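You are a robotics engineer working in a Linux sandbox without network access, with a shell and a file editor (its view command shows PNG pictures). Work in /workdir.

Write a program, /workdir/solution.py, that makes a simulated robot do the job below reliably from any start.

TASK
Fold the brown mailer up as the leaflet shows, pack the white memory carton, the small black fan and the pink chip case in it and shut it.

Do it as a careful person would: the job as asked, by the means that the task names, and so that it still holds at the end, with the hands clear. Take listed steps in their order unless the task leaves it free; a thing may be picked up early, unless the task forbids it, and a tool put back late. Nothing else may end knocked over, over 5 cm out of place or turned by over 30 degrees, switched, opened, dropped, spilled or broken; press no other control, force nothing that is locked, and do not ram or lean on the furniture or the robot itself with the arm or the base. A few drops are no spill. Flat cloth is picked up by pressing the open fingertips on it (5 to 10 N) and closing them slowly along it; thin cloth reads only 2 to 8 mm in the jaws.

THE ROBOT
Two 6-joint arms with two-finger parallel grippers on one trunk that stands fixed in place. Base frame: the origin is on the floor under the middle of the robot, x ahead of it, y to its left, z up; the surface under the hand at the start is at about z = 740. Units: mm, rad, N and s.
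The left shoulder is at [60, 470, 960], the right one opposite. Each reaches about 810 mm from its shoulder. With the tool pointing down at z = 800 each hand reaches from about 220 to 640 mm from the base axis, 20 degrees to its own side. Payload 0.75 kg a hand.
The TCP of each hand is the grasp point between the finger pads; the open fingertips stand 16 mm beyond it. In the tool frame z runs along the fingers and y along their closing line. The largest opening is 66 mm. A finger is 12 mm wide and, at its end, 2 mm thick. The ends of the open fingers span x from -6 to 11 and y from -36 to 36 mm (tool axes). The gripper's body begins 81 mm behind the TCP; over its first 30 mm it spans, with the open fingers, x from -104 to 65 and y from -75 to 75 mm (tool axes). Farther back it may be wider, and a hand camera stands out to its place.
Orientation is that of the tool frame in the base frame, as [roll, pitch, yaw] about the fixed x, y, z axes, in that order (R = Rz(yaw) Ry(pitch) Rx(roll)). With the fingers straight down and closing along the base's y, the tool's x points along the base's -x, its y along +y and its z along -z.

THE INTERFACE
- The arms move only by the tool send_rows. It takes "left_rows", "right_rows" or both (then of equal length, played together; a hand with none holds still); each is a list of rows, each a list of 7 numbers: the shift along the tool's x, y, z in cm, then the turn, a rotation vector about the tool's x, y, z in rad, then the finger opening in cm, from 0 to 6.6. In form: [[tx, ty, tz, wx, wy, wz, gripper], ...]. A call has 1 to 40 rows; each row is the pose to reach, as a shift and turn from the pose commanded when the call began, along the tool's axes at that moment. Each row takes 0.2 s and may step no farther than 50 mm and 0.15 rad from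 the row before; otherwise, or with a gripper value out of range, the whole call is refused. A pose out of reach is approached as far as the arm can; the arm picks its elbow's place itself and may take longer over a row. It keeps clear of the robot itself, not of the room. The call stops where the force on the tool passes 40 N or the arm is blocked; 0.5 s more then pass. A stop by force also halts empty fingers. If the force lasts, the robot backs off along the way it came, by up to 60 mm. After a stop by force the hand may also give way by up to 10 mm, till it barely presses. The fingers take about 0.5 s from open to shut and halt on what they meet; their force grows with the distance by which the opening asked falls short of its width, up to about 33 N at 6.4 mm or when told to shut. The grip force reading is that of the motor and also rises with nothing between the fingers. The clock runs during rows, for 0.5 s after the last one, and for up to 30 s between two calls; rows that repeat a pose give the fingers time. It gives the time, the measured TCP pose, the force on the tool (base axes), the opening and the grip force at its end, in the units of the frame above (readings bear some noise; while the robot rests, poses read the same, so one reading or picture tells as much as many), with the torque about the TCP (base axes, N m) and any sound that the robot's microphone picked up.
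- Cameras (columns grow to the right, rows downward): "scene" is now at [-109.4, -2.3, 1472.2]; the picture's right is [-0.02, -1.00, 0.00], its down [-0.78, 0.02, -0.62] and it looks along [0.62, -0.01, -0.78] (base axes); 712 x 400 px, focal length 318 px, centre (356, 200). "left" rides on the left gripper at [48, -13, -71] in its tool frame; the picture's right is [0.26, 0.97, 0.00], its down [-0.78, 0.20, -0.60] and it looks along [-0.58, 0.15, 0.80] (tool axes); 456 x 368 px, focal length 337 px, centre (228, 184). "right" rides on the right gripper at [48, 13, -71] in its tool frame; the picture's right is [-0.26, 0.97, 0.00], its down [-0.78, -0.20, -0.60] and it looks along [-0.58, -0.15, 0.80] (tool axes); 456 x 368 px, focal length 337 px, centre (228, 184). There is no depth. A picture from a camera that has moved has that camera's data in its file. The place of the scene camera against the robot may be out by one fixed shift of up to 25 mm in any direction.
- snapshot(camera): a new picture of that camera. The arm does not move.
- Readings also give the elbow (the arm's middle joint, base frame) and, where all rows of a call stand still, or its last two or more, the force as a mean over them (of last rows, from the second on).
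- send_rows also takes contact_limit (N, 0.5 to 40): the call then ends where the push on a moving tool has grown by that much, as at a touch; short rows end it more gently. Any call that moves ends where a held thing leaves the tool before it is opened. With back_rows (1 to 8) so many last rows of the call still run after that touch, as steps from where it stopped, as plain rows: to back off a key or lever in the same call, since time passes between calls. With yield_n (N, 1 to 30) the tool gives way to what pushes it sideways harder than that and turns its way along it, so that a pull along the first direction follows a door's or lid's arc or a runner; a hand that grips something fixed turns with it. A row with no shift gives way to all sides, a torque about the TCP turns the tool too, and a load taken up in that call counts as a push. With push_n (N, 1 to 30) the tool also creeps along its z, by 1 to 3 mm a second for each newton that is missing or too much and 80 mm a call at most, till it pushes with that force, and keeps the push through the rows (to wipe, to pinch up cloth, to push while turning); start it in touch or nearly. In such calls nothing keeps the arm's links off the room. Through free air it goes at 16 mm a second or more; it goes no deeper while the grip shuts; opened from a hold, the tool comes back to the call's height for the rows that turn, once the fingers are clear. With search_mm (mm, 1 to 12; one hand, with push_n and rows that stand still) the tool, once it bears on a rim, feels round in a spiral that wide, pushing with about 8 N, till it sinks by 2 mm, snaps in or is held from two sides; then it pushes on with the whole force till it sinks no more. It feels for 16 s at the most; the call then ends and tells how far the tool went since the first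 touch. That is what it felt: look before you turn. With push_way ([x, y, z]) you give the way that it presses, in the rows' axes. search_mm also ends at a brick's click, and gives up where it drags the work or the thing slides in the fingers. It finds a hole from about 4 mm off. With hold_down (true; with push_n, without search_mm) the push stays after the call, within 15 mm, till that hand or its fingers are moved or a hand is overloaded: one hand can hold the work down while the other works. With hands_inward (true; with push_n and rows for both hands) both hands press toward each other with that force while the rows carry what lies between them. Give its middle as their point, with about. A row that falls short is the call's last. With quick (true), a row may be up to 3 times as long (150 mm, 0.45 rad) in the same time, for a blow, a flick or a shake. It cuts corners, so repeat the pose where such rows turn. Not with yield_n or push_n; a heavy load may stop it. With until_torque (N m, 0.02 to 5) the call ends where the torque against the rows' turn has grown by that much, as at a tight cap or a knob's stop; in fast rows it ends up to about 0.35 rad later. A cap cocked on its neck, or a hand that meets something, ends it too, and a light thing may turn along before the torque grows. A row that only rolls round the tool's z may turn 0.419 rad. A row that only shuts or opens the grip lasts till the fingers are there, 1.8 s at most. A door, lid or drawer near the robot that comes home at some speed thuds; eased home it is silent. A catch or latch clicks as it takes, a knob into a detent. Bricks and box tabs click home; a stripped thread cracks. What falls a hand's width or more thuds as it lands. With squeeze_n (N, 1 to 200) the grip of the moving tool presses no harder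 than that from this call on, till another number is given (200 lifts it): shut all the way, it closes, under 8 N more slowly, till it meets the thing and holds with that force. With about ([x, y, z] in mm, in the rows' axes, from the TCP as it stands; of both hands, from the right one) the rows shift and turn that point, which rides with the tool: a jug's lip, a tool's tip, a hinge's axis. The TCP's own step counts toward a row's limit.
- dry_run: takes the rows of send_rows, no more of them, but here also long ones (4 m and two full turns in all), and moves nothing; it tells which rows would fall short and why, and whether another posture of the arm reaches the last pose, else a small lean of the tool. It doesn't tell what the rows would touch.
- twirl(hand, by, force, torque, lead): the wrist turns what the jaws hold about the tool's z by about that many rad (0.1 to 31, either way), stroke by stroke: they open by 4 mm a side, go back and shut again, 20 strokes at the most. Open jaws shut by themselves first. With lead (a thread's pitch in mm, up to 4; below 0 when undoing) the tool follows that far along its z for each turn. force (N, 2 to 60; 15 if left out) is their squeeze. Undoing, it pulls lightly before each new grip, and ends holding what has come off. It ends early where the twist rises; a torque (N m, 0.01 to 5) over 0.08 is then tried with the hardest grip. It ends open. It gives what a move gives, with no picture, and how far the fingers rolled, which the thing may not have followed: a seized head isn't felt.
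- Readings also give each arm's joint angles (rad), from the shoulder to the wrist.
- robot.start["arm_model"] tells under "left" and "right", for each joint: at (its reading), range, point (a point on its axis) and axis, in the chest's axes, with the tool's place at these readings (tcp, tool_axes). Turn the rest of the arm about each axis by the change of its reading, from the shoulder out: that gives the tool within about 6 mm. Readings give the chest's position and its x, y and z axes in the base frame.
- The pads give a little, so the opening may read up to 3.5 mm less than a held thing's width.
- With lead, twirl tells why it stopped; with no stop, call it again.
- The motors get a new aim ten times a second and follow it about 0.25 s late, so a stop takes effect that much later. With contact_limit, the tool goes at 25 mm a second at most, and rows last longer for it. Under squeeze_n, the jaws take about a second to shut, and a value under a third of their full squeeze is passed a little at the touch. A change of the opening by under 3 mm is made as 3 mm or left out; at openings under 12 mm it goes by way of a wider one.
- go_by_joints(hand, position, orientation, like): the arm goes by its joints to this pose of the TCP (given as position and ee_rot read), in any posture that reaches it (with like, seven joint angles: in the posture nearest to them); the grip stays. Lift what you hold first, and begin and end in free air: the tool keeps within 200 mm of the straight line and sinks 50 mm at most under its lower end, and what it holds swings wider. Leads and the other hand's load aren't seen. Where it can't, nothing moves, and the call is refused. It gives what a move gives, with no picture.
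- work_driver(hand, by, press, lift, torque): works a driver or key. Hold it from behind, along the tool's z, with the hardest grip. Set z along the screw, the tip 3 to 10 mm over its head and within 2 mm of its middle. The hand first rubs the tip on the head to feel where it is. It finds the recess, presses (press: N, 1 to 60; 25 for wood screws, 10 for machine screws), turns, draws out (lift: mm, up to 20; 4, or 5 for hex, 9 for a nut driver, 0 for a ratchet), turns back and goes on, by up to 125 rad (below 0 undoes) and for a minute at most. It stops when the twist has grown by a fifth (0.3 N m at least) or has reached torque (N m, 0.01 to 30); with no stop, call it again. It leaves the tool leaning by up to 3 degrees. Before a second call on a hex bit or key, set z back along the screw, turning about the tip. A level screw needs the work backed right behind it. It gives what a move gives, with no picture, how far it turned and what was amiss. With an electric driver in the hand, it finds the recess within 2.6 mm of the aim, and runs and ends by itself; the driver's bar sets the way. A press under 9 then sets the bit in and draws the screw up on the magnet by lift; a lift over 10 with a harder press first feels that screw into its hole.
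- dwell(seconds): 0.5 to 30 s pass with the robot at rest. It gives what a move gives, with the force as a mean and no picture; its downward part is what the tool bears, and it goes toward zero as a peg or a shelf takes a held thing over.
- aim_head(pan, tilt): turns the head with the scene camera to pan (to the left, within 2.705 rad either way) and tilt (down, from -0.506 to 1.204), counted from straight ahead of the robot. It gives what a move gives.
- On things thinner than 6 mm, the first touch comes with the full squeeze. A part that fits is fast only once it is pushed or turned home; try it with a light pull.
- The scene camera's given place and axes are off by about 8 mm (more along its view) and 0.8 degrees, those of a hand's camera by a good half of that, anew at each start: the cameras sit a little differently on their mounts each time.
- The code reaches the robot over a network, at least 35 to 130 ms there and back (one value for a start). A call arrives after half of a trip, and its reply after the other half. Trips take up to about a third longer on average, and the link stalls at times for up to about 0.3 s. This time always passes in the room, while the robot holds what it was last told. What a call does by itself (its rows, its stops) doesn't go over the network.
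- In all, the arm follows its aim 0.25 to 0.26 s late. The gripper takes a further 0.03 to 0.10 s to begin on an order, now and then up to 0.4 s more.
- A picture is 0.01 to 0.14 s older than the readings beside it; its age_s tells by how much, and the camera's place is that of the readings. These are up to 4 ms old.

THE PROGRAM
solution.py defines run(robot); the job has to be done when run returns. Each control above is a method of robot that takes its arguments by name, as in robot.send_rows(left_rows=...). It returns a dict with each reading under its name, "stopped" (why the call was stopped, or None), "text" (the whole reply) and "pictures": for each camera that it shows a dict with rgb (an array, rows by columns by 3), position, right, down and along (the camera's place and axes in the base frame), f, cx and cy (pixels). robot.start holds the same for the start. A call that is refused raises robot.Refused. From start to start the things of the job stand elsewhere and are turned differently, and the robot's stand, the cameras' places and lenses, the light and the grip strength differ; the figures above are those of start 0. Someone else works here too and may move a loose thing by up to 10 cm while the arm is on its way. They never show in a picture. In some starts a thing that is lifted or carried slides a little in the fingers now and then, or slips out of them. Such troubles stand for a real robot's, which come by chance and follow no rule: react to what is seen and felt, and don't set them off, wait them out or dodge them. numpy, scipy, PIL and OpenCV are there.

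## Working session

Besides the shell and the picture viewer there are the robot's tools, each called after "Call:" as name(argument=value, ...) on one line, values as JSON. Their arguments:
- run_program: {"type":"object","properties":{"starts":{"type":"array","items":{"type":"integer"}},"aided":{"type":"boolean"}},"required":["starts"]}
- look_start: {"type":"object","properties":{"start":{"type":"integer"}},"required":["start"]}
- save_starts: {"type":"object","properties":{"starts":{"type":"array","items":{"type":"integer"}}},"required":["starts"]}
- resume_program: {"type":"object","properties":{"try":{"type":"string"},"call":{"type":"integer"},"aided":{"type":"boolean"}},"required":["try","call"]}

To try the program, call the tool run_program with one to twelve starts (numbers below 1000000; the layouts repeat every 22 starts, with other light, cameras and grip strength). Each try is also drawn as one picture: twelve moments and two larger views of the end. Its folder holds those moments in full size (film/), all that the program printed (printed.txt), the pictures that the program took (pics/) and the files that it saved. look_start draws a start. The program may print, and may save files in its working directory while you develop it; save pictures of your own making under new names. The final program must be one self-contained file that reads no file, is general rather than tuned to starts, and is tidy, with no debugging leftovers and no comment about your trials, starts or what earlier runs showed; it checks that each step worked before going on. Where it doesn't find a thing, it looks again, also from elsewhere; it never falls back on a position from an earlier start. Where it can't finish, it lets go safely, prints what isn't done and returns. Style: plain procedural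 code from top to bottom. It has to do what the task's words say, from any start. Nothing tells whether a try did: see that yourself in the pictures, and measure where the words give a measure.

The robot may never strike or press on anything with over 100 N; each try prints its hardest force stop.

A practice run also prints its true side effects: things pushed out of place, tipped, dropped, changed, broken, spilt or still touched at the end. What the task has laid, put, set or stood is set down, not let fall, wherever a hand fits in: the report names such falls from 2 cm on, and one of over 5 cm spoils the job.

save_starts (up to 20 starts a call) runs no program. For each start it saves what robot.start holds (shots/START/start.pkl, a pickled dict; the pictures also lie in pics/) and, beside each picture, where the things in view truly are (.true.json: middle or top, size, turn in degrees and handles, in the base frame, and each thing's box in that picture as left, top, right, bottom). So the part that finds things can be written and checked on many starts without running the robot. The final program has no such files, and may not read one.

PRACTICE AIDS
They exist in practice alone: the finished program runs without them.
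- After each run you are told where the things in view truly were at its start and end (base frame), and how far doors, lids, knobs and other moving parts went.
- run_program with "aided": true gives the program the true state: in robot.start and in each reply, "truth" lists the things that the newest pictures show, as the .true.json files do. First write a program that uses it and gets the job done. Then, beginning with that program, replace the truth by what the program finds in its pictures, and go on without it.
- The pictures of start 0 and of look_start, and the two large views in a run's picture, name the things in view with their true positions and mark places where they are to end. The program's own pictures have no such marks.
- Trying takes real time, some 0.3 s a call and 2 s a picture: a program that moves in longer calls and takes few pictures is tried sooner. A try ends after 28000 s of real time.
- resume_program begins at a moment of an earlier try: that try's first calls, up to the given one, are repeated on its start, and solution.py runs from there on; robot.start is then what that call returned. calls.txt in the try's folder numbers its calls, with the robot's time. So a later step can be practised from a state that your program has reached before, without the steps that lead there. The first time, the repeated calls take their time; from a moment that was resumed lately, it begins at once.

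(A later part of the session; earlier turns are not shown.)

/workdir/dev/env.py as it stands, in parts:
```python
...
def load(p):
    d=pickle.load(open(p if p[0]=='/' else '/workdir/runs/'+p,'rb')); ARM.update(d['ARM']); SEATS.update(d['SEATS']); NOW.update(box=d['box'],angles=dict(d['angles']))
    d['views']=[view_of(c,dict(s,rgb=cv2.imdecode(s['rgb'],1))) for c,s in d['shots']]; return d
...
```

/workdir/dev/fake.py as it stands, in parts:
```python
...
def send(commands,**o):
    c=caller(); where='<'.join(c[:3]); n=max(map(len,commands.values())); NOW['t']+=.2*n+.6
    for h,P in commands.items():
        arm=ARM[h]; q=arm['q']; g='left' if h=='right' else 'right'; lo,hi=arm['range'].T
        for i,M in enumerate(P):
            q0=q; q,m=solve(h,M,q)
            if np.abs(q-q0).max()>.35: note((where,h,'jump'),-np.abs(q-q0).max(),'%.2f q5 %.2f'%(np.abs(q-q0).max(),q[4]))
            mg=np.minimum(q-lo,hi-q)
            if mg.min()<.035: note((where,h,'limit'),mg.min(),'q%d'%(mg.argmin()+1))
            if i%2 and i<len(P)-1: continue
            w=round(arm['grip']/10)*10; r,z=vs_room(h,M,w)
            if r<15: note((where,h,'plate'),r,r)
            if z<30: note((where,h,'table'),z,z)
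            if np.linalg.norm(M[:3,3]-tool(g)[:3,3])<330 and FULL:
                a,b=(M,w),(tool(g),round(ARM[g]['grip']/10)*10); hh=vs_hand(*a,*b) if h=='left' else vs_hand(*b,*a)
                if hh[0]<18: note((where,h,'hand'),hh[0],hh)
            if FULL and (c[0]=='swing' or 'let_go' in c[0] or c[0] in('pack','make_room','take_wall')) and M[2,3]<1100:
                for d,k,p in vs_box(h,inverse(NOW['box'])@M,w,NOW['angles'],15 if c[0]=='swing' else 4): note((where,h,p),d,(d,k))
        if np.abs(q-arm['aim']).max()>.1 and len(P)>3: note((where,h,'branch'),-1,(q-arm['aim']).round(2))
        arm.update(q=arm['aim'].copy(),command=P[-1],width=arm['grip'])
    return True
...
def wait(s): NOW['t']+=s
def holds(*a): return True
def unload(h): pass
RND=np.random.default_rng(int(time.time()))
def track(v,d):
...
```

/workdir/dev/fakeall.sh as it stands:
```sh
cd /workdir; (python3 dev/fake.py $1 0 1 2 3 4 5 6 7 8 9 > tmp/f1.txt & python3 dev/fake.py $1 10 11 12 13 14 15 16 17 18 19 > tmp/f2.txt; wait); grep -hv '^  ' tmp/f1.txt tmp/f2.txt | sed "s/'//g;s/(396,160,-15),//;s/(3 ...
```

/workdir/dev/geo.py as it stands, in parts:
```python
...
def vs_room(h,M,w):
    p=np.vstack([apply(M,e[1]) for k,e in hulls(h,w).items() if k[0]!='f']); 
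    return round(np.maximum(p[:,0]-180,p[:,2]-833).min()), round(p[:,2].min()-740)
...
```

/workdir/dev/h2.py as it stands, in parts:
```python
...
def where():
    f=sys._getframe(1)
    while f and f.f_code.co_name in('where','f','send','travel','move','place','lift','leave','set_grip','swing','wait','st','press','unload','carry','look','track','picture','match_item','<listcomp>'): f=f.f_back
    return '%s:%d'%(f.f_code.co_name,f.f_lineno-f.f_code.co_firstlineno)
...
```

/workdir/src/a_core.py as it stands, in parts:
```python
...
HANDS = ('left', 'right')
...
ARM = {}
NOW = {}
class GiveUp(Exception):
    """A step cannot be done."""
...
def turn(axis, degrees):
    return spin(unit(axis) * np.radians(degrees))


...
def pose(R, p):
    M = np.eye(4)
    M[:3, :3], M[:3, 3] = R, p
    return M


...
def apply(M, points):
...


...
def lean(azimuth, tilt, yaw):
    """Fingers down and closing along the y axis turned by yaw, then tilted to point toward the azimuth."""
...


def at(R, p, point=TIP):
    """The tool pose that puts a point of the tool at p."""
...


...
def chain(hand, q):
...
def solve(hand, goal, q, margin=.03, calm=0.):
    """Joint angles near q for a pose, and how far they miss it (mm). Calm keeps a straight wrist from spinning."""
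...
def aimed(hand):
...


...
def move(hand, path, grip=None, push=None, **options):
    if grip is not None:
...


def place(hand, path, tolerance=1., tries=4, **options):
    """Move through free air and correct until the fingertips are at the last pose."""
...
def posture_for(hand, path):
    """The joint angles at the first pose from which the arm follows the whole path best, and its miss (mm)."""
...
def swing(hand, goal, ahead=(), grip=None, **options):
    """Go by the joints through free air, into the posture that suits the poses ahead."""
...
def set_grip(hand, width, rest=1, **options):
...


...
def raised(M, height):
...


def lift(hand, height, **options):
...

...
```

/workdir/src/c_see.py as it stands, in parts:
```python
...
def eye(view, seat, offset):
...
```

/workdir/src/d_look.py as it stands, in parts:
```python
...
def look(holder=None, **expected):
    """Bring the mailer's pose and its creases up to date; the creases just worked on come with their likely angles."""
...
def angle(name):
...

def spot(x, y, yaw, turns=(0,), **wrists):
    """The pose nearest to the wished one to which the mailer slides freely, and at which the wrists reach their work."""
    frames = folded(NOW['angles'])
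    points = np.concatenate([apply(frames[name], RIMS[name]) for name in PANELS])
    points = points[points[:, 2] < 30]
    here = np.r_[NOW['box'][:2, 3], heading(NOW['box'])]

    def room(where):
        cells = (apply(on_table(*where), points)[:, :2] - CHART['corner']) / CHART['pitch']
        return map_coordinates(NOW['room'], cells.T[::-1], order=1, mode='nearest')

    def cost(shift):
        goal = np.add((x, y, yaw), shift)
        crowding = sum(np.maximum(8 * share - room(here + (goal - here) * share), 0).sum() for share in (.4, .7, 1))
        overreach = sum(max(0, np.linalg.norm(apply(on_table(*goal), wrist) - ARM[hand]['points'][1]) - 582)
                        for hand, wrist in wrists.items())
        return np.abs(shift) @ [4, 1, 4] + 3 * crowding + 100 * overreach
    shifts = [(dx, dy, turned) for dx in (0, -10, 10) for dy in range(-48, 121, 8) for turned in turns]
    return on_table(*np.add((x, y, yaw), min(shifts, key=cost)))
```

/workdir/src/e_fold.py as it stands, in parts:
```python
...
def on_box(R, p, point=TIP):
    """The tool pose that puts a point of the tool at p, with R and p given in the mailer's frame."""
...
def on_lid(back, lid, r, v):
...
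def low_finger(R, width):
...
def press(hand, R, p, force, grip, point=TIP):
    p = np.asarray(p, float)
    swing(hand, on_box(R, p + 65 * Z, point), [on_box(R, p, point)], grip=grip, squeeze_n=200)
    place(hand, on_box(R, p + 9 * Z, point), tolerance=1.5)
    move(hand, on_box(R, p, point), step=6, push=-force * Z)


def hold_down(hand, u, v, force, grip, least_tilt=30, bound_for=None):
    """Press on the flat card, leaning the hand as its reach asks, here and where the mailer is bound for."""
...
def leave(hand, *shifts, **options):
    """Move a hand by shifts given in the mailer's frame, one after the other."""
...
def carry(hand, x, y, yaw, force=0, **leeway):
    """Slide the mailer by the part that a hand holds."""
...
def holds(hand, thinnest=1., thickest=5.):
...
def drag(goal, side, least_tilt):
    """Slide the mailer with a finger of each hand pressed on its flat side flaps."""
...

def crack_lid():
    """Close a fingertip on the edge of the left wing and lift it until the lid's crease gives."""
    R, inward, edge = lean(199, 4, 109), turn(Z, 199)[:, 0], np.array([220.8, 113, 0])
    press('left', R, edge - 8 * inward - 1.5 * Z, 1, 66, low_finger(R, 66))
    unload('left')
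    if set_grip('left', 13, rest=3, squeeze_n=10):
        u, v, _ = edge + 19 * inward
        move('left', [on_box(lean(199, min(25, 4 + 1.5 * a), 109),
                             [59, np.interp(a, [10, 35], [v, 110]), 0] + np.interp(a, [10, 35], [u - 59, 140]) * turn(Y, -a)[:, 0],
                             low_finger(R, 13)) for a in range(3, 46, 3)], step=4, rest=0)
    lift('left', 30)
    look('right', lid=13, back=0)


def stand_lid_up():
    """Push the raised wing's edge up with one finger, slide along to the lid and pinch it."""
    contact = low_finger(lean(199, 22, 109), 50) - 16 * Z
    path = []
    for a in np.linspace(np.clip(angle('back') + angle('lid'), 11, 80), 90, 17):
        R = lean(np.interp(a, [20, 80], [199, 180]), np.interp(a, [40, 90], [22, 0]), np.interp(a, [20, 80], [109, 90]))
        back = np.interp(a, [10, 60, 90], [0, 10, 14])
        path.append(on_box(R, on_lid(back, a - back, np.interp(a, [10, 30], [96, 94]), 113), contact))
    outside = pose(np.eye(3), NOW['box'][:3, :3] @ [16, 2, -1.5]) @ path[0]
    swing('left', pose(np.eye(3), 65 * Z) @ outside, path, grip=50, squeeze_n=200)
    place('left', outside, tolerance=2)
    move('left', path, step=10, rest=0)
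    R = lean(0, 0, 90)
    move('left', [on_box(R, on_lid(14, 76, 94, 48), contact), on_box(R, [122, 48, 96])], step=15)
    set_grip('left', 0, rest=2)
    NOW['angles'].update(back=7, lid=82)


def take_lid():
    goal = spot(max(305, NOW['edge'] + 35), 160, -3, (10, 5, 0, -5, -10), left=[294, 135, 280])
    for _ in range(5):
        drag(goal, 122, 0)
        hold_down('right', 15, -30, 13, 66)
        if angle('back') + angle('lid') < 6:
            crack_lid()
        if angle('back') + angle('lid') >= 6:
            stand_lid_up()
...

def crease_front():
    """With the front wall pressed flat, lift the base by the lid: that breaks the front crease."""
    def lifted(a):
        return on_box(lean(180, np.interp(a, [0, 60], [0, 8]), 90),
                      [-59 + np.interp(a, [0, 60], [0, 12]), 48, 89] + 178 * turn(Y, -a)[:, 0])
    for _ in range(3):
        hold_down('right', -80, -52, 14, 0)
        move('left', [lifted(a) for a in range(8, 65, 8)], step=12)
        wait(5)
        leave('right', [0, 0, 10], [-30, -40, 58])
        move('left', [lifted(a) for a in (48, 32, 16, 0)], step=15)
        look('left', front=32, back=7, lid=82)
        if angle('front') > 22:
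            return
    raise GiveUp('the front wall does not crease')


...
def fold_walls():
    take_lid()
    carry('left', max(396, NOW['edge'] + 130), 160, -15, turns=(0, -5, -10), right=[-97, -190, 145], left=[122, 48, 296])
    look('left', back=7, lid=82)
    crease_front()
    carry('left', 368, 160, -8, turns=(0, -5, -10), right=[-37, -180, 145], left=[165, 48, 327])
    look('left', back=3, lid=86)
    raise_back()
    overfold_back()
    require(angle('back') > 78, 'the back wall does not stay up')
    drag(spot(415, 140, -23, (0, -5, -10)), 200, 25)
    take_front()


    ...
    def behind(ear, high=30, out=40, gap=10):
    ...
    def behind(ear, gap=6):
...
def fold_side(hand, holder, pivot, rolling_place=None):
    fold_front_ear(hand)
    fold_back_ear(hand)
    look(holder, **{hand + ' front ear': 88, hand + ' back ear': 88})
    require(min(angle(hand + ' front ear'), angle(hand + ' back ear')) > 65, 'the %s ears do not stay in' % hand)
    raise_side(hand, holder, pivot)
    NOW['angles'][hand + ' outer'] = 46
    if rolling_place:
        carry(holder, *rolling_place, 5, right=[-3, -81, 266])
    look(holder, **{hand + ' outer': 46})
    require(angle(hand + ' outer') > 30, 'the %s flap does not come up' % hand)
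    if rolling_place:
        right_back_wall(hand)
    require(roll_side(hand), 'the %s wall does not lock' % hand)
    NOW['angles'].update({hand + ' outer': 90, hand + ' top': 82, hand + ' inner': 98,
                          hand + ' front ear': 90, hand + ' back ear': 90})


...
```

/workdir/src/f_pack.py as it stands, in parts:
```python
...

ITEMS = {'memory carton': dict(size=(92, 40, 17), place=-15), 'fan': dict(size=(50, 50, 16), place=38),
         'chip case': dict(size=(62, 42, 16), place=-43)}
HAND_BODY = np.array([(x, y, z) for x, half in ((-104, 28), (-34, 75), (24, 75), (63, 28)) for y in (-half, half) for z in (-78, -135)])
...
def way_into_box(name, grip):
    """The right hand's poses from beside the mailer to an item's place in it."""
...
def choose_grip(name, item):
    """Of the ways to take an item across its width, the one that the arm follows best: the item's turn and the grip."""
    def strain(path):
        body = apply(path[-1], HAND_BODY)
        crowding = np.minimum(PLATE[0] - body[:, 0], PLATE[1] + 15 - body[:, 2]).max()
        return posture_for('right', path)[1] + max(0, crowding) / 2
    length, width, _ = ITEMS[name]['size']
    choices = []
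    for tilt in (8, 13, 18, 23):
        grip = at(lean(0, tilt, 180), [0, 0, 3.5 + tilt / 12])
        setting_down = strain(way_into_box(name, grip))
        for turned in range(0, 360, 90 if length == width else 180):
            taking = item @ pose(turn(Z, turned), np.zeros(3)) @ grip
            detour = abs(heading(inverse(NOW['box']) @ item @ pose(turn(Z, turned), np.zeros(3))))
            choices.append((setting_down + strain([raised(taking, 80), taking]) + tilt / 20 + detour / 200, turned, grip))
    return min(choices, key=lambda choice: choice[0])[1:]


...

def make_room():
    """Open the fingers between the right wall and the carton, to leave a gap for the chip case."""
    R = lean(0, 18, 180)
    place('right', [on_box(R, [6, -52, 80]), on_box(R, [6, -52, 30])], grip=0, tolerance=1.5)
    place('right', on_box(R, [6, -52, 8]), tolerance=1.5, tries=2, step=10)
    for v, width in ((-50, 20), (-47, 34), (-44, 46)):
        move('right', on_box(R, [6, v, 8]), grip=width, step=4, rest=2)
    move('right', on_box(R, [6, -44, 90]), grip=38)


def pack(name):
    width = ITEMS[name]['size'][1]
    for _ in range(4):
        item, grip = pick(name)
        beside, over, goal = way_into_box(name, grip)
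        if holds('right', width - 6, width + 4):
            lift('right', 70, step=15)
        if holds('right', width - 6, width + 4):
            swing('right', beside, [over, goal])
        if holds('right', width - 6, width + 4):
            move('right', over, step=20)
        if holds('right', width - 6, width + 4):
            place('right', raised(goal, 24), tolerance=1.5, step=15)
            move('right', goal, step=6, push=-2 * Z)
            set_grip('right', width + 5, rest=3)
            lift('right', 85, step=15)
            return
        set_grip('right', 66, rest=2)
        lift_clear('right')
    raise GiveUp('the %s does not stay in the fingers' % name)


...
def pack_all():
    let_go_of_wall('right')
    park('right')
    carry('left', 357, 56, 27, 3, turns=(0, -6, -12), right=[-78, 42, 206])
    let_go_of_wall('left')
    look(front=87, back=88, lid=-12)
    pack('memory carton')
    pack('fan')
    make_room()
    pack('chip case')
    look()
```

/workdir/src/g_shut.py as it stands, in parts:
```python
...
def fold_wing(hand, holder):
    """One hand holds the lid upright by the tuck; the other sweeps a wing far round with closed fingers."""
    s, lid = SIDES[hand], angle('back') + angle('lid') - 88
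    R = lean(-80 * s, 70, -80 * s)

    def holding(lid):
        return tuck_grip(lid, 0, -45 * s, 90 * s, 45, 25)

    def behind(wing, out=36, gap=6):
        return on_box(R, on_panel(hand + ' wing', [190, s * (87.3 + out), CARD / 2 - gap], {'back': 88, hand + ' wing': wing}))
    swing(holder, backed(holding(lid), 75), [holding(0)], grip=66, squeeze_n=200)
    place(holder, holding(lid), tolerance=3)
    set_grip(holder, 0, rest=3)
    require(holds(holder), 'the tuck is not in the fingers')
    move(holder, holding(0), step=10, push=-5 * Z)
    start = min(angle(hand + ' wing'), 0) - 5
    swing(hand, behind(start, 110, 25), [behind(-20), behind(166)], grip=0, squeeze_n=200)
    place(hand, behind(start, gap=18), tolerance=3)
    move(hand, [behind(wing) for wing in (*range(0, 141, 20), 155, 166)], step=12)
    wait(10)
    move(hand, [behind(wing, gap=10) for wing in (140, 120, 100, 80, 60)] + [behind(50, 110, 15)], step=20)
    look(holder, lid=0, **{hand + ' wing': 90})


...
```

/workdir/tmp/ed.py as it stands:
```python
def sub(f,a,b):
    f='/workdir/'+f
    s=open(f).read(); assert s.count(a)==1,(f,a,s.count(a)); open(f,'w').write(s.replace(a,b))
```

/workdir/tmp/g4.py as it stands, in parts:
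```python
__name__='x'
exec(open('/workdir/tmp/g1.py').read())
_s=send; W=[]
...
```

View /workdir/runs/068_start12/film.png

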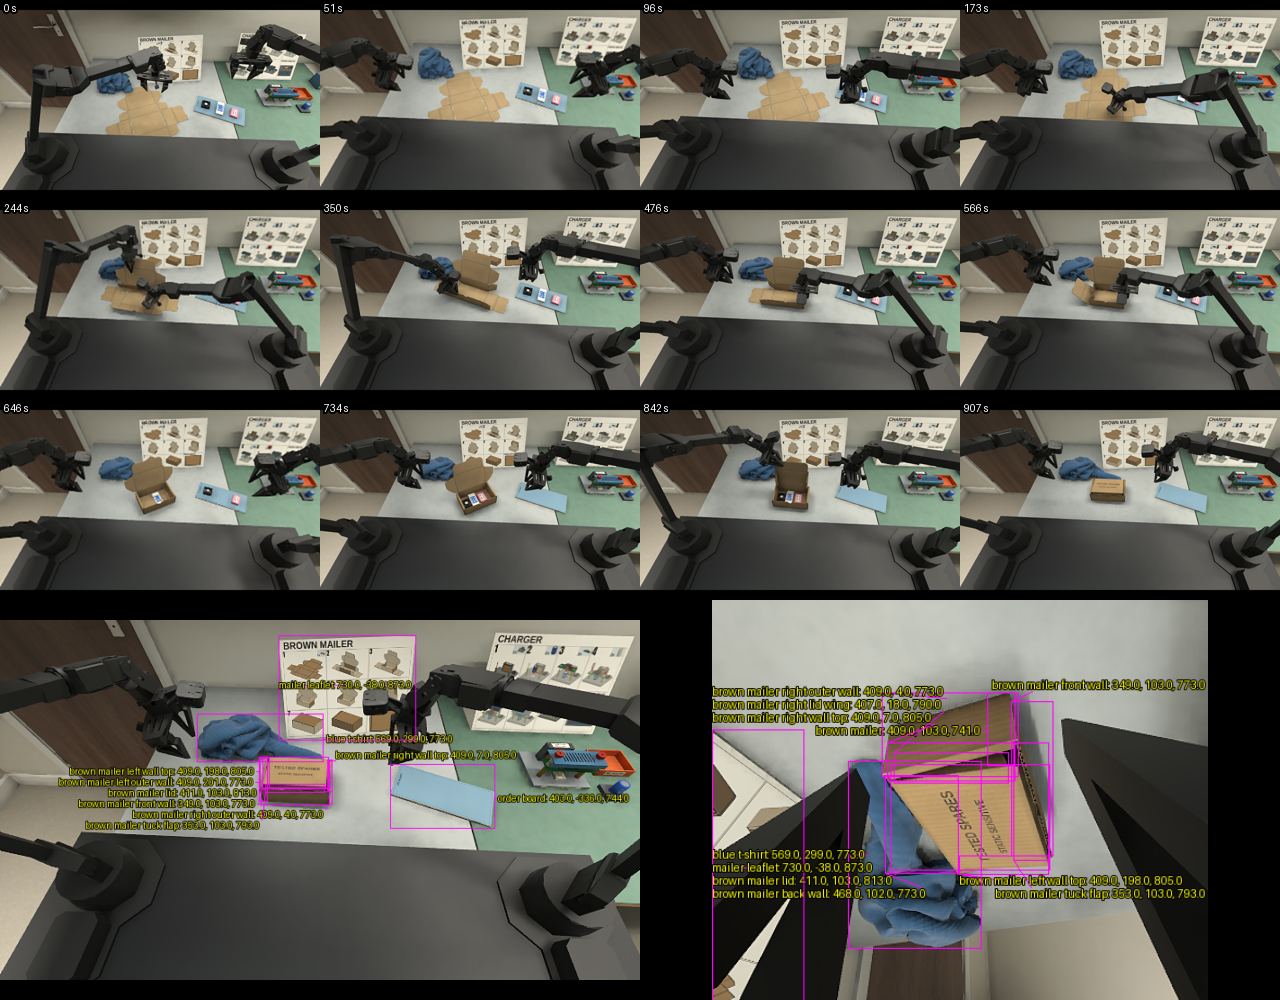

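```bash
cd /workdir; grep LOOK runs/068_start12/out.txt | cut -c1-90 | head -12; python3 - <<'E'
import pickle,glob
for p in sorted(glob.glob('runs/068_start12/look*.pkl'))[:14]:
    d=pickle.load(open(p,'rb')); print(p[-7:],d['where'],[(k,t['centre'],t.get('corners')) for k,t in d['things'].items() if 'shirt' in k])
print([t for k,t in d['things'].items() if 'shirt' in k or 'leaflet' in k])
E
```

```text
40 LOOK 1 do_job:4 t96 (298,90,21) was   | err   True 0s
59 LOOK 2 drag:16 t127 (297,108,5) was box2,-4,3,t0  | err   True 0s
79 LOOK 3 crack_lid:11 t172 (297,113,6) was box0,5,1,t0 lid=10 bw=0 | err   True 0s
93 LOOK 4 fold_walls:3 t198 (381,111,-14) was box-4,-2,1,t0 bw=6 lid=83 | err   True 0s
106 LOOK 5 crease_front:11 t226 (376,110,-13) was box-5,-2,1,t0 fw=31 bw=2 lid=87 | err   
111 LOOK 6 fold_walls:6 t229 (368,150,-8) was box0,-2,0,t0 bw=2 lid=87 | err   True 0s
126 LOOK 7 raise_back:7 t251 (351,151,-7) was box-17,-1,1,t0 bw=122 lid=-40 | err   True 0
144 LOOK 8 overfold_back:12 t301 (343,149,-6) was box-8,-3,1,t0 bw=93 lid=-16 Lb=-41 Rb=-4
164 LOOK 9 drag:16 t331 (401,110,-21) was box-4,0,2,t0  | err   True 0s
178 LOOK 10 fold_sides:2 t350 (401,93,-20) was box4,14,2,t0 fw=89 | err   True 0s
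196 LOOK 11 fold_side:3 t401 (401,91,-19) was box1,-2,1,t0 Rf=91 Rb=93 | err   True 0s
210 LOOK 12 fold_side:9 t430 (353,88,-3) was box-2,-4,-3,t0 Ro=48 | err   True 0s
001.pkl dump:2 [('blue t-shirt', [602.0, 358.0, 784.0], [[513.0, 429.0, 743.0], [536.0, 213.0, 747.0], [710.0, 286.0, 750.0], [665.0, 433.0, 801.0]])]
002.pkl dump:2 [('blue t-shirt', [602.0, 358.0, 784.0], [[513.0, 429.0, 743.0], [536.0, 213.0, 747.0], [710.0, 286.0, 750.0], [665.0, 433.0, 801.0]])]
003.pkl dump:2 [('blue t-shirt', [603.0, 355.0, 784.0], [[510.0, 425.0, 782.0], [569.0, 180.0, 761.0], [711.0, 287.0, 750.0], [657.0, 438.0, 806.0]])]
004.pkl dump:2 [('blue t-shirt', [570.0, 305.0, 788.0], [[512.0, 429.0, 742.0], [513.0, 90.0, 878.0], [541.0, 92.0, 895.0], [650.0, 437.0, 741.0]])]
005.pkl dump:2 [('blue t-shirt', [567.0, 304.0, 775.0], [[512.0, 429.0, 742.0], [504.0, 40.0, 742.0], [540.0, 37.0, 752.0], [650.0, 437.0, 741.0]])]
006.pkl dump:2 [('blue t-shirt', [566.0, 305.0, 774.0], [[512.0, 429.0, 792.0], [505.0, 40.0, 742.0], [540.0, 38.0, 752.0], [650.0, 437.0, 741.0]])]
007.pkl dump:2 [('blue t-shirt', [566.0, 305.0, 774.0], [[512.0, 429.0, 792.0], [505.0, 40.0, 742.0], [540.0, 38.0, 752.0], [650.0, 437.0, 741.0]])]
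008.pkl dump:2 [('blue t-shirt', [566.0, 305.0, 774.0], [[512.0, 429.0, 793.0], [505.0, 40.0, 742.0], [540.0, 38.0, 751.0], [650.0, 437.0, 741.0]])]
009.pkl dump:2 [('blue t-shirt', [569.0, 303.0, 774.0], [[512.0, 429.0, 742.0], [504.0, 40.0, 742.0], [540.0, 37.0, 749.0], [650.0, 437.0, 741.0]])]
010.pkl dump:2 [('blue t-shirt', [569.0, 303.0, 774.0], [[512.0, 429.0, 742.0], [504.0, 40.0, 742.0], [540.0, 37.0, 749.0], [650.0, 437.0, 741.0]])]
011.pkl dump:2 [('blue t-shirt', [569.0, 303.0, 774.0], [[512.0, 429.0, 742.0], [504.0, 40.0, 742.0], [540.0, 37.0, 749.0], [650.0, 437.0, 741.0]])]
012.pkl dump:2 [('blue t-shirt', [569.0, 303.0, 774.0], [[512.0, 429.0, 742.0], [504.0, 40.0, 742.0], [540.0, 37.0, 749.0], [650.0, 437.0, 741.0]])]
013.pkl dump:2 [('blue t-shirt', [569.0, 303.0, 774.0], [[512.0, 429.0, 742.0], [504.0, 40.0, 742.0], [540.0, 37.0, 749.0], [650.0, 437.0, 741.0]])]
014.pkl dump:2 [('blue t-shirt', [570.0, 298.0, 773.0], [[512.0, 429.0, 742.0], [502.0, 41.0, 742.0], [539.0, 37.0, 748.0], [650.0, 437.0, 741.0]])]
[{'name': 'blue t-shirt', 'centre': [570.0, 298.0, 773.0], 'corners': [[512.0, 429.0, 742.0], [502.0, 41.0, 742.0], [539.0, 37.0, 748.0], [650.0, 437.0, 741.0]], 'top_z': 845.0, 'own_corners': [[507.0, 351.0, 741.0], [603.0, 358.0, 742.0], [526.0, 33.0, 747.0], [533.0, 417.0, 741.0]], 'lies_open': 0.15, 'neck': [653.0, 244.0, 745.0]}]
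```

```bash
cd /workdir; cat > tmp/p.py <<'E'
exec(open('tmp/ed.py').read())
F='src/e_fold.py'
sub(F,'''    move(hand, on_box(R, p, point), step=6, push=-force * Z)
''','''    move(hand, on_box(R, p, point), step=6, push=-force * Z)
    ARM[hand]['way'] = np.zeros(6)
    move(hand, aimed(hand), push=-force * Z, rest=0)
''')
s=open(F).read(); a=s.index('def crack_lid'); b=s.index('def crease_front')
s=s[:a]+'''def crack_lid():
    """Close a fingertip on the edge of the left wing and lift it until the lid's crease gives."""
    R, inward, edge = lean(199, 4, 109), turn(Z, 199)[:, 0], np.array([220.8, 113, 0])
    for depth in (3, 4, 5):
        press('left', R, edge - 7 * inward - depth * Z, 2, 66, low_finger(R, 66))
        unload('left')
        if set_grip('left', 14, rest=3, squeeze_n=10) and ARM['left']['width'] > 16.5:
            move('left', [on_box(lean(199, min(25, 4 + a), 109), on_lid(0, a, 81, np.interp(a, [15, 45], [107, 110])) - Z,
                                 low_finger(R, 14)) for a in range(4, 45, 4)], step=4, rest=0)
            break
        lift('left', 20)
    lift('left', 30)
    look('right', lid=18, back=0)


def stand_lid_up():
    """Push the raised wing's edge up with one finger, slide along to the lid and pinch it."""
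    contact = low_finger(lean(199, 22, 109), 50) - 16 * Z
    path = [on_box(lean(np.interp(a, [20, 80], [199, 180]), np.interp(a, [40, 90], [22, 0]), np.interp(a, [20, 80], [109, 90])),
                   on_lid(0, a, np.interp(a, [10, 30], [96, 94]), 113), contact)
            for a in np.linspace(np.clip(angle('lid'), 11, 80), 91, 17)]
    outside = pose(np.eye(3), NOW['box'][:3, :3] @ [16, 2, -1.5]) @ path[0]
    swing('left', raised(outside, 65), path, grip=50, squeeze_n=200)
    place('left', outside, tolerance=2)
    move('left', path, step=10, rest=0)
    R = lean(0, 0, 90)
    move('left', [on_box(R, on_lid(0, 91, 94, 48), contact), on_box(R, [122, 48, 96])], step=15)
    set_grip('left', 0, rest=2)
    NOW['angles'].update(back=3, lid=86)


def take_lid():
    goal = spot(max(285, NOW['edge'] + 20), 140, -3, (10, 5, 0, -5, -10), left=[294, 135, 266])
    for _ in range(5):
        drag(goal, 122, 0)
        hold_down('right', 62, -30, 13, 66)
        if angle('lid') < 6:
            crack_lid()
        if angle('lid') >= 6:
            stand_lid_up()
        leave('right', [0, 0, 15], [-50, -80, 60])
        if holds('left'):
            return
        leave('left', [0, 0, 0], [0, 120, 20], grip=66)
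        look(lid=angle('lid') / 2, back=0)
    raise GiveUp('the lid does not come up')


'''+s[b:]
s=s.replace("back=7, lid=82","back=3, lid=86")
open(F,'w').write(s)
F='src/d_look.py'
sub(F,'''    here = np.r_''','''    margin = np.where(points[:, 1] > 0, 25, 8)
    here = np.r_''')
sub(F,"np.maximum(8 * share -","np.maximum(margin * share -")
sub(F,"for dx in (0, -10, 10) for dy in range(-48, 121, 8)","for dx in (0, -10, 10, -20) for dy in range(-64, 121, 8)")
F='src/f_pack.py'
sub(F,"place=-15","place=-38"); sub(F,"place=38","place=34"); sub(F,"place=-43","place=-4")
sub(F,"[0, 0, 3.5 + tilt / 12]","[0, 0, 6 + tilt / 12]")
s=open(F).read(); a=s.index('def make_room'); b=s.index('def pack(')
s=s[:a]+'''def make_room():
    """Open the fingers between the carton and the fan, to leave a gap for the chip case."""
    R = lean(0, 18, 180)
    place('right', [on_box(R, [6, -4, 80]), on_box(R, [6, -4, 30])], grip=0, tolerance=1.5)
    place('right', on_box(R, [6, -4, 10]), tolerance=1.5, tries=2, step=10)
    unload('right')
    for width in (20, 32, 42):
        set_grip('right', width, rest=2)
    set_grip('right', 24, rest=2)
    lift('right', 80, step=15)


'''+s[b:]
open(F,'w').write(s)
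sub(F,'''            set_grip('right', width + 5, rest=3)
            lift('right', 85, step=15)
''','''            unload('right')
            set_grip('right', width + 4, rest=3)
            lift('right', 18, step=4, rest=0)
            lift('right', 67, step=15)
''')
sub('src/g_shut.py',"[behind(-20), behind(166)]","[behind(-20), behind(157)]")
sub('src/g_shut.py',"(*range(0, 141, 20), 155, 166)","(*range(0, 141, 20), 150, 157)")
sub('dev/fakeall.sh',"s/(305,160,-3),//","s/(285,140,-3),//")
sub('dev/fakeall.sh',"fake.py $1 0 ","fake.py $* 0 "); sub('dev/fakeall.sh',"fake.py $1 10","fake.py $* 10")
sub('dev/fake.py',"def holds(*a): return True","def holds(*a): return True\ndef set_grip(h,w,_s=set_grip,**k):\n    r=_s(h,w,**k); ARM[h]['width']=max(w,17); return r")
E
python3 tmp/p.py; time bash dev/fakeall.sh -f
```

```text
0 t 713 [240,(285,180,-3),(396,184,-15),(368,184,-8),(415,180,-23),(402,178,-22),(357,64,27),(m,8,0),(f,18,0),(c,8,0)]
1 t 689 [243,(m,8,0),(f,18,0),(c,8,0)]
2 t 730 [276,(296,140,-3),(406,160,-15),(m,8,0),(f,18,0),(c,8,0)]
3 t 709 [240,(m,8,0),(f,18,0),(c,8,0)]
4 t 718 [246,(m,8,0),(f,18,0),(c,8,0)]
5 t 704 [243,(m,8,0),(f,18,0),(c,8,0)]
6 t 707 [246,(m,8,0),(f,18,0),(c,8,0)]
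7 t 691 [240,(415,148,-23),(m,8,0),(f,18,0),(c,8,0)]
8 t 712 [240,(m,8,0),(f,18,0),(c,23,0)]
9 t 714 [243,(285,156,2),(396,200,-25),(368,224,-8),(415,172,-33),(402,194,-25),(345,116,0),(365,113,-5),(337,80,27),(m,8,0),(f,18,2),(c,13,0),(360,109,-5),(408,124,0)]
10 t 705 [243,(405,140,-23),(m,8,0),(f,18,0),(c,8,0)]
11 t 685 [240,(m,8,0),(f,18,0),(c,8,0)]
12 t 707 [240,(275,92,-3),(386,104,-15),(395,108,-23),(392,114,-22),(m,8,0),(f,18,0),(c,8,0)]
13 t 686 [243,(402,138,-22),(m,8,0),(f,18,0),(c,8,0)]
14 t 708 [285,(305,156,-3),(415,160,-15),(m,8,0),(f,18,0),(c,8,0)]
15 t 705 [240,(m,8,0),(f,18,0),(c,8,0)]
16 t 717 [243,(285,204,-3),(396,224,-15),(368,224,-8),(415,172,-33),(392,186,-25),(355,108,0),(337,80,27),(m,8,0),(f,18,2),(c,13,0),(360,93,-5)]
17 t 710 [243,(m,8,0),(f,18,0),(c,8,0)]
18 t 727 [246,(285,148,-3),(396,176,-15),(368,176,-8),(415,140,-28),(402,130,-25),(m,8,0),(f,18,0),(c,8,0)]
19 t 734 [243,(285,116,-3),(396,184,-15),(415,100,-23),(402,114,-22),(m,8,0),(f,18,0),(c,8,0)]
crease_front<fold_walls<do_job right plate 2:  8 7
crease_front<fold_walls<do_job right table 1:  29
drag<drag<take_lid left hand 1:  13
drag<drag<take_lid right plate 1:  13
drag<drag<take_lid right table 2:  28 19
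fold_back_ear<fold_side<fold_sides left table 20:  29 29 29 29 29 29 29
fold_back_ear<fold_side<fold_sides right table 20:  23 27 27 27 27 27 27
fold_front_ear<fold_side<fold_sides right plate 2:  14 13
pack<pack_all<do_job right plate 3:  6 6 12
pack<pack_all<do_job right right wing 2:  3 -19
pick<pack<pack_all right plate 1:  9
press<hold_down<crease_front right plate 1:  14
press<hold_down<crease_front right table 2:  22 19
press<hold_down<drag right table 2:  28 19
press<hold_down<raise_back right table 2:  19 19
press<hold_down<take_lid right table 1:  22
set_grip<set_grip<pack right plate 2:  6 6
set_grip<set_grip<pick right plate 1:  9
set_grip<set_grip<take_front left plate 1:  8
stand_lid_up<take_lid<fold_walls left hand 20:  5 -3 -3 -3 -3 -3 -3
swing<pack<pack_all right right wing 1:  12
swing<pick<pack right right wing 1:  -9
take_front<fold_walls<do_job left jump 18:  0.60 0.55 0.55 0.55 0.55 0.55 0.55
take_front<fold_walls<do_job left plate 1:  8
take_lid<fold_walls<do_job right hand 17:  15 14 15 15 15 15 15
real	2m22.784s
user	4m41.959s
sys	0m0.372s
```

```bash
cd /workdir; grep -h -B30 "wing" tmp/f1.txt tmp/f2.txt | grep -E "^[0-9]|wing" | cut -c1-90 | grep -B1 wing; grep -h "stand_lid_up\|take_lid<fold" tmp/f1.txt | head -4; python3 - <<'E'
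import json,glob
for n in range(20):
    T=json.load(open(sorted(glob.glob(f'/workdir/shots/{n}/pics/*scene*.true.json'))[0]))['things']
    print(n,[(t['name'].split()[-1][:3],int(t['centre'][0]),int(t['centre'][1]),int(t['yaw'])) for t in T if t['name'].split()[-1] in('carton','fan','case')])
E
```

```text
1 t 689 [243,(285,140,-3),(396,160,-15),(368,160,-8),(415,140,-23),(402,130,-22),(355,92,0
    pack<pack_all<do_job right right wing (3, 'body')
--
7 t 691 [240,(285,140,-3),(396,160,-15),(368,160,-8),(415,148,-23),(402,130,-22),(355,92,0
    swing<pick<pack right right wing (-9, 'f-')
    pack<pack_all<do_job right right wing (-19, 'body')
    swing<pack<pack_all right right wing (12, 'body')
    stand_lid_up<take_lid<fold_walls left hand (5, 'cube', 'hous')
    stand_lid_up<take_lid<fold_walls left hand (-3, 'cube', 'hous')
    take_lid<fold_walls<do_job right hand (15, 'body', 'hous')
    stand_lid_up<take_lid<fold_walls left hand (-3, 'cube', 'hous')
0 [('car', 370, -131, -86), ('fan', 285, -136, -82), ('cas', 451, -126, -91)]
1 [('car', 521, -195, 10), ('fan', 536, -279, 14), ('cas', 507, -114, 5)]
2 [('car', 478, -255, 60), ('fan', 551, -298, 64), ('cas', 407, -214, 55)]
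3 [('car', 469, -188, -84), ('fan', 385, -197, -80), ('cas', 551, -179, -89)]
4 [('car', 384, -255, -125), ('fan', 315, -206, -121), ('cas', 451, -302, -130)]
5 [('car', 486, -197, 32), ('fan', 531, -269, 36), ('cas', 443, -128, 27)]
6 [('car', 401, -261, -85), ('fan', 316, -269, -81), ('cas', 482, -254, -90)]
7 [('car', 506, -163, -3), ('fan', 503, -248, 1), ('cas', 510, -81, -8)]
8 [('car', 524, -154, -95), ('fan', 440, -146, -91), ('cas', 606, -161, -100)]
9 [('car', 445, -147, 27), ('fan', 483, -223, 31), ('cas', 408, -74, 22)]
10 [('car', 429, -253, -68), ('fan', 350, -284, -64), ('cas', 505, -223, -73)]
11 [('car', 510, -237, -176), ('fan', 505, -153, -172), ('cas', 516, -319, 179)]
12 [('car', 403, -336, 160), ('fan', 432, -256, 164), ('cas', 376, -414, 155)]
13 [('car', 499, -176, -161), ('fan', 471, -95, -157), ('cas', 526, -253, -166)]
14 [('car', 505, -231, -85), ('fan', 420, -239, -81), ('cas', 587, -223, -90)]
15 [('car', 419, -257, -76), ('fan', 336, -278, -72), ('cas', 498, -236, -81)]
16 [('car', 499, -107, 80), ('fan', 583, -122, 84), ('cas', 419, -92, 75)]
17 [('car', 410, -237, -112), ('fan', 331, -206, -108), ('cas', 486, -268, -117)]
18 [('car', 503, -183, -127), ('fan', 435, -131, -123), ('cas', 568, -233, -132)]
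19 [('car', 438, -331, -119), ('fan', 364, -290, -115), ('cas', 510, -371, -124)]
```

```bash
cd /workdir; cat > tmp/g5.py <<'E'
__name__='x'
exec(open('/workdir/tmp/g1.py').read())
A=dict(front=90,back=90,lid=-15)
for s in HANDS: A.update({s+' outer':90,s+' top':82,s+' inner':98,s+' front ear':90,s+' back ear':90})
for yaw in (27,35,45,55):
  for x,y in ((345,56),(357,56),(345,80),(357,80),(370,70),(345,100)):
    NOW['box']=BOX(x,y,yaw); r=[]
    for name in ITEMS:
        ok=[]
        for tilt in (8,13,18,23):
            g=at(lean(0,tilt,180),[0,0,6+tilt/12]); P=way_into_box(name,g); w=chain('right',solve('right',P[-1],posture_for('right',P[-1:])[0])[0])[1][4]
            d=np.linalg.norm(w-ARM['right']['points'][1]); pl=vs_room('right',P[-1],50)[0]
            if d<584 and pl>=18: ok.append(tilt)
        r.append(ok)
    M=on_box(lean(0,0,180),[0,94,20]); print(yaw,x,y,str(r).replace(' ',''),'L',vs_room('left',M,10)[0],'wing',apply(NOW['box'],[85,-141,0])[:2].round(),'corner',apply(NOW['box'],[-61,-99,0])[:2].round(),apply(NOW['box'],[-61,99,0])[:2].round())
E
python3 tmp/g5.py
```

```text
27 345 56 [[8,13,18,23],[13],[8,13,18]] L 25 wing [485. -31.] corner [336. -60.] [246. 117.]
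27 357 56 [[8,13,18,23],[18],[8,13,18,23]] L 26 wing [497. -31.] corner [348. -60.] [258. 117.]
27 345 80 [[8,13,18,23],[],[13,18]] L 25 wing [485.  -7.] corner [336. -36.] [246. 141.]
27 357 80 [[8,13,18,23],[],[13,18,23]] L 26 wing [497.  -7.] corner [348. -36.] [258. 141.]
27 370 70 [[8,13,18,23],[23],[13,18,23]] L 39 wing [510. -17.] corner [361. -46.] [271. 131.]
27 345 100 [[13,18,23],[],[18]] L 25 wing [485.  13.] corner [336. -16.] [246. 161.]
35 345 56 [[8,13,18,23],[13],[8,13,18,23]] L 25 wing [496. -11.] corner [352. -60.] [238. 102.]
35 357 56 [[8,13,18,23],[13,18],[8,13,18,23]] L 25 wing [508. -11.] corner [364. -60.] [250. 102.]
35 345 80 [[8,13,18,23],[],[13,18,23]] L 25 wing [496.  13.] corner [352. -36.] [238. 126.]
35 357 80 [[8,13,18,23],[18],[13,18,23]] L 25 wing [508.  13.] corner [364. -36.] [250. 126.]
35 370 70 [[8,13,18,23],[18,23],[13,18,23]] L 32 wing [521.   3.] corner [377. -46.] [263. 116.]
35 345 100 [[13,18,23],[],[18,23]] L 25 wing [496.  33.] corner [352. -16.] [238. 146.]
45 345 56 [[8,13,18,23],[8,13,18],[8,13,18,23]] L 21 wing [505.  16.] corner [372. -57.] [232.  83.]
45 357 56 [[8,13,18,23],[13,18,23],[8,13,18,23]] L 25 wing [517.  16.] corner [384. -57.] [244.  83.]
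45 345 80 [[8,13,18,23],[18],[13,18,23]] L 21 wing [505.  40.] corner [372. -33.] [232. 107.]
45 357 80 [[13,18,23],[18,23],[13,18,23]] L 25 wing [517.  40.] corner [384. -33.] [244. 107.]
45 370 70 [[13,18,23],[18,23],[13,18,23]] L 28 wing [530.  30.] corner [397. -43.] [257.  97.]
45 345 100 [[13,18,23],[],[18,23]] L 21 wing [505.  60.] corner [372. -13.] [232. 127.]
55 345 56 [[8,13,18,23],[8,13,18,23],[8,13,18,23]] L 21 wing [509.  45.] corner [391. -51.] [229.  63.]
55 357 56 [[8,13,18,23],[8,13,18,23],[8,13,18,23]] L 21 wing [521.  45.] corner [403. -51.] [241.  63.]
55 345 80 [[13,18,23],[13,18,23],[13,18,23]] L 21 wing [509.  69.] corner [391. -27.] [229.  87.]
55 357 80 [[13,18,23],[13,18,23],[13,18,23]] L 21 wing [521.  69.] corner [403. -27.] [241.  87.]
55 370 70 [[13,18,23],[13,18,23],[13,18,23]] L 29 wing [534.  59.] corner [416. -37.] [254.  77.]
55 345 100 [[18,23],[18,23],[18,23]] L 21 wing [509.  89.] corner [391.  -7.] [229. 107.]
```

```bash
cd /workdir; cat > tmp/p.py <<'E'
exec(open('tmp/ed.py').read())
F='src/e_fold.py'
sub(F,"hold_down('right', 62, -30, 13, 66)","hold_down('right', 62, -34, 13, 66, 41)")
sub(F,"(10, 5, 0, -5, -10), left=","(10, 5, 0, -5, -10), (0, -10, -20), left=")
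sub('src/d_look.py',"turns=(0,), **wrists","turns=(0,), nearer=(0, -10), **wrists")
sub('src/d_look.py',"for dx in (0, -10, 10, -20)","for dx in (10, *nearer)")
sub('src/f_pack.py',"carry('left', 357, 56, 27, 3, turns=(0, -6, -12), right=[-78, 42, 206])","carry('left', 362, 84, 50, 3, turns=(0, 5), right=[-78, 36, 206])")
sub('dev/fakeall.sh',"s/(357,56,27),//","s/(362,84,50),//")
sub('dev/fake.py',"('pack','make_room','take_wall')","('pack','pick','lift_clear','make_room','take_wall')")
E
python3 tmp/p.py; time bash dev/fakeall.sh -f | grep -v "table"; grep -h -B30 "<pack" tmp/f1.txt tmp/f2.txt | grep -E "^[0-9]|<pack" | cut -c1-70 | grep -B1 "<pack"
```

```text
0 t 734 [240,(285,180,-3),(396,184,-15),(368,184,-8),(415,180,-23),(402,178,-22),(m,8,11),(f,8,11),(c,8,11)]
1 t 729 [243,(m,8,11),(f,8,11),(c,8,11)]
2 t 735 [276,(296,140,-3),(406,160,-15),(m,8,11),(f,8,11),(c,8,11)]
3 t 736 [240,(m,8,11),(f,8,11),(c,8,11)]
4 t 734 [246,(m,8,11),(f,8,11),(c,8,11)]
5 t 733 [243,(m,8,11),(f,8,11),(c,8,11)]
6 t 729 [246,(m,8,11),(f,8,11),(c,8,11)]
7 t 732 [240,(415,148,-23),(m,8,11),(f,8,11),(c,8,11)]
8 t 724 [240,(m,8,11),(f,8,11),(c,23,11)]
GIVEUP a place is out of reach of the right hand [pack_all, pack, swing]
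9 t 519 [243,(285,156,2),(396,200,-25),(368,224,-8),(415,172,-33),(402,194,-25),(345,116,0),(365,113,-5),(362,108,55),(m,18,10),(f,13,12)]
10 t 728 [243,(405,140,-23),(m,8,11),(f,8,11),(c,8,11)]
11 t 726 [240,(m,8,11),(f,8,11),(c,8,11)]
12 t 749 [240,(275,92,-3),(386,104,-15),(405,84,-23),(392,114,-22),(m,8,11),(f,8,11),(c,8,11)]
13 t 728 [243,(402,138,-22),(m,8,11),(f,8,11),(c,8,11)]
14 t 735 [285,(305,156,-3),(415,160,-15),(m,8,11),(f,8,11),(c,8,11)]
15 t 733 [240,(m,8,11),(f,8,11),(c,8,11)]
16 t 736 [243,(285,204,-3),(396,224,-15),(368,224,-8),(415,172,-33),(392,186,-25),(355,108,0),(362,100,50),(m,8,11),(f,18,11),(c,8,11),(360,93,-5)]
17 t 733 [243,(m,8,11),(f,8,11),(c,8,11)]
18 t 732 [246,(285,148,-3),(396,176,-15),(368,176,-8),(415,140,-28),(402,130,-25),(m,8,11),(f,8,11),(c,8,11)]
19 t 750 [243,(285,116,-3),(396,184,-15),(415,100,-23),(402,114,-22),(m,8,11),(f,8,11),(c,8,11)]
crease_front<fold_walls<do_job right plate 2:  8 7
drag<drag<take_lid left hand 1:  13
drag<drag<take_lid right plate 1:  13
fold_front_ear<fold_side<fold_sides right plate 2:  14 13
make_room<pack_all<do_job right limit 19:  q4 q4 q4 q4 q4 q4 q4
pack<pack_all<do_job right limit 20:  q4 q4 q4 q4 q4 q4 q4
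pack<pack_all<do_job right miss 12:  2 2 2 2 2 2 2
pack<pack_all<do_job right right inner 13:  2 2 2 2 2 2 2
pack<pack_all<do_job right right top 13:  2 2 2 2 2 2 2
press<hold_down<crease_front right plate 1:  14
set_grip<set_grip<make_room right limit 19:  q4 q4 q4 q4 q4 q4 q4
set_grip<set_grip<pack right limit 20:  q4 q4 q4 q4 q4 q4 q4
stand_lid_up<take_lid<fold_walls left hand 20:  13 13 14 13 13 13 13
swing<pack<pack_all right limit 20:  q4 q4 q4 q4 q4 q4 q4
swing<pack<pack_all right right wing 3:  10 -3 9
swing<park<look right lid 18:  11 11 11 11 11 11 11
swing<park<look right tuck 18:  6 6 6 6 6 7 7
take_front<fold_walls<do_job left jump 18:  0.60 0.55 0.55 0.55 0.55 0.55 0.55
take_front<fold_walls<do_job left plate 1:  14
0 t 734 [240,(285,180,-3),(396,184,-15),(368,184,-8),(415,180,-23),(40
    swing<pack<pack_all right right wing (10, 'f+')
    swing<pack<pack_all right limit q4
    pack<pack_all<do_job right limit q4
    pack<pack_all<do_job right miss 2
    set_grip<set_grip<pack right limit q4
    pack<pack_all<do_job right right inner (2, 'cf+')
    pack<pack_all<do_job right right top (2, 'cf+')
    make_room<pack_all<do_job right limit q4
1 t 729 [243,(285,140,-3),(396,160,-15),(368,160,-8),(415,140,-23),(40
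    swing<pack<pack_all right limit q4
    pack<pack_all<do_job right limit q4
    set_grip<set_grip<pack right limit q4
    make_room<pack_all<do_job right limit q4
2 t 735 [276,(296,140,-3),(406,160,-15),(368,160,-8),(415,140,-23),(40
    swing<pack<pack_all right limit q4
    pack<pack_all<do_job right limit q4
    pack<pack_all<do_job right miss 2
    set_grip<set_grip<pack right limit q4
    pack<pack_all<do_job right right inner (2, 'cf+')
    pack<pack_all<do_job right right top (2, 'cf+')
    make_room<pack_all<do_job right limit q4
3 t 736 [240,(285,140,-3),(396,160,-15),(368,160,-8),(415,140,-23),(40
    swing<pack<pack_all right limit q4
    pack<pack_all<do_job right limit q4
    pack<pack_all<do_job right miss 2
    set_grip<set_grip<pack right limit q4
    pack<pack_all<do_job right right inner (2, 'cf+')
    pack<pack_all<do_job right right top (2, 'cf+')
    make_room<pack_all<do_job right limit q4
4 t 734 [246,(285,140,-3),(396,160,-15),(368,160,-8),(415,140,-23),(40
    swing<pack<pack_all right limit q4
    pack<pack_all<do_job right limit q4
    pack<pack_all<do_job right miss 2
    set_grip<set_grip<pack right limit q4
    pack<pack_all<do_job right right inner (2, 'cf+')
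    pack<pack_all<do_job right right top (2, 'cf+')
    make_room<pack_all<do_job right limit q4
5 t 733 [243,(285,140,-3),(396,160,-15),(368,160,-8),(415,140,-23),(40
    swing<pack<pack_all right limit q4
    pack<pack_all<do_job right limit q4
    pack<pack_all<do_job right miss 2
    set_grip<set_grip<pack right limit q4
    pack<pack_all<do_job right right inner (2, 'cf+')
    pack<pack_all<do_job right right top (2, 'cf+')
    make_room<pack_all<do_job right limit q4
6 t 729 [246,(285,140,-3),(396,160,-15),(368,160,-8),(415,140,-23),(40
    swing<pack<pack_all right limit q4
    pack<pack_all<do_job right limit q4
    pack<pack_all<do_job right miss 2
    set_grip<set_grip<pack right limit q4
    pack<pack_all<do_job right right inner (2, 'cf+')
    pack<pack_all<do_job right right top (2, 'cf+')
    make_room<pack_all<do_job right limit q4
7 t 732 [240,(285,140,-3),(396,160,-15),(368,160,-8),(415,148,-23),(40
    swing<pack<pack_all right limit q4
    pack<pack_all<do_job right limit q4
    set_grip<set_grip<pack right limit q4
    make_room<pack_all<do_job right limit q4
    swing<pack<pack_all right right wing (-3, 'f+')
8 t 724 [240,(285,140,-3),(396,160,-15),(368,160,-8),(415,140,-23),(40
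    swing<pack<pack_all right limit q4
    pack<pack_all<do_job right limit q4
    set_grip<set_grip<pack right limit q4
    make_room<pack_all<do_job right limit q4
9 t 519 [243,(285,156,2),(396,200,-25),(368,224,-8),(415,172,-33),(402
    swing<pack<pack_all right limit q4
    pack<pack_all<do_job right limit q4
    set_grip<set_grip<pack right limit q4
    pack<pack_all<do_job right right inner (2, 'cf+')
    pack<pack_all<do_job right right top (2, 'cf+')
10 t 728 [243,(285,140,-3),(396,160,-15),(368,160,-8),(405,140,-23),(4
    swing<pack<pack_all right limit q4
    pack<pack_all<do_job right limit q4
    pack<pack_all<do_job right miss 2
    set_grip<set_grip<pack right limit q4
    pack<pack_all<do_job right right inner (2, 'cf+')
    pack<pack_all<do_job right right top (2, 'cf+')
    make_room<pack_all<do_job right limit q4
11 t 726 [240,(285,140,-3),(396,160,-15),(368,160,-8),(415,140,-23),(4
    swing<pack<pack_all right limit q4
    pack<pack_all<do_job right limit q4
    pack<pack_all<do_job right miss 2
    set_grip<set_grip<pack right limit q4
    pack<pack_all<do_job right right inner (2, 'cf+')
    pack<pack_all<do_job right right top (2, 'cf+')
    make_room<pack_all<do_job right limit q4
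12 t 749 [240,(275,92,-3),(386,104,-15),(368,160,-8),(405,84,-23),(392
    swing<pack<pack_all right limit q4
    pack<pack_all<do_job right limit q4
    set_grip<set_grip<pack right limit q4
    make_room<pack_all<do_job right limit q4
13 t 728 [243,(285,140,-3),(396,160,-15),(368,160,-8),(415,140,-23),(4
    swing<pack<pack_all right right wing (9, 'f+')
    swing<pack<pack_all right limit q4
    pack<pack_all<do_job right limit q4
    pack<pack_all<do_job right miss 2
    set_grip<set_grip<pack right limit q4
    pack<pack_all<do_job right right inner (2, 'cf+')
    pack<pack_all<do_job right right top (2, 'cf+')
    make_room<pack_all<do_job right limit q4
14 t 735 [285,(305,156,-3),(415,160,-15),(368,160,-8),(415,140,-23),(4
    swing<pack<pack_all right limit q4
    pack<pack_all<do_job right limit q4
    pack<pack_all<do_job right miss 2
    set_grip<set_grip<pack right limit q4
    pack<pack_all<do_job right right inner (2, 'cf+')
    pack<pack_all<do_job right right top (2, 'cf+')
    make_room<pack_all<do_job right limit q4
15 t 733 [240,(285,140,-3),(396,160,-15),(368,160,-8),(415,140,-23),(4
    swing<pack<pack_all right limit q4
    pack<pack_all<do_job right limit q4
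    pack<pack_all<do_job right miss 2
    set_grip<set_grip<pack right limit q4
    pack<pack_all<do_job right right inner (2, 'cf+')
    pack<pack_all<do_job right right top (2, 'cf+')
    make_room<pack_all<do_job right limit q4
16 t 736 [243,(285,204,-3),(396,224,-15),(368,224,-8),(415,172,-33),(3
    swing<pack<pack_all right limit q4
    pack<pack_all<do_job right limit q4
    set_grip<set_grip<pack right limit q4
    make_room<pack_all<do_job right limit q4
17 t 733 [243,(285,140,-3),(396,160,-15),(368,160,-8),(415,140,-23),(4
    swing<pack<pack_all right limit q4
    pack<pack_all<do_job right limit q4
    pack<pack_all<do_job right miss 2
    set_grip<set_grip<pack right limit q4
    pack<pack_all<do_job right right inner (2, 'cf+')
    pack<pack_all<do_job right right top (2, 'cf+')
    make_room<pack_all<do_job right limit q4
18 t 732 [246,(285,148,-3),(396,176,-15),(368,176,-8),(415,140,-28),(4
    swing<pack<pack_all right limit q4
    pack<pack_all<do_job right limit q4
    set_grip<set_grip<pack right limit q4
    make_room<pack_all<do_job right limit q4
19 t 750 [243,(285,116,-3),(396,184,-15),(368,160,-8),(415,100,-23),(4
    swing<pack<pack_all right limit q4
    pack<pack_all<do_job right limit q4
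    set_grip<set_grip<pack right limit q4
    make_room<pack_all<do_job right limit q4
real	2m29.080s
user	4m54.722s
sys	0m0.318s
```

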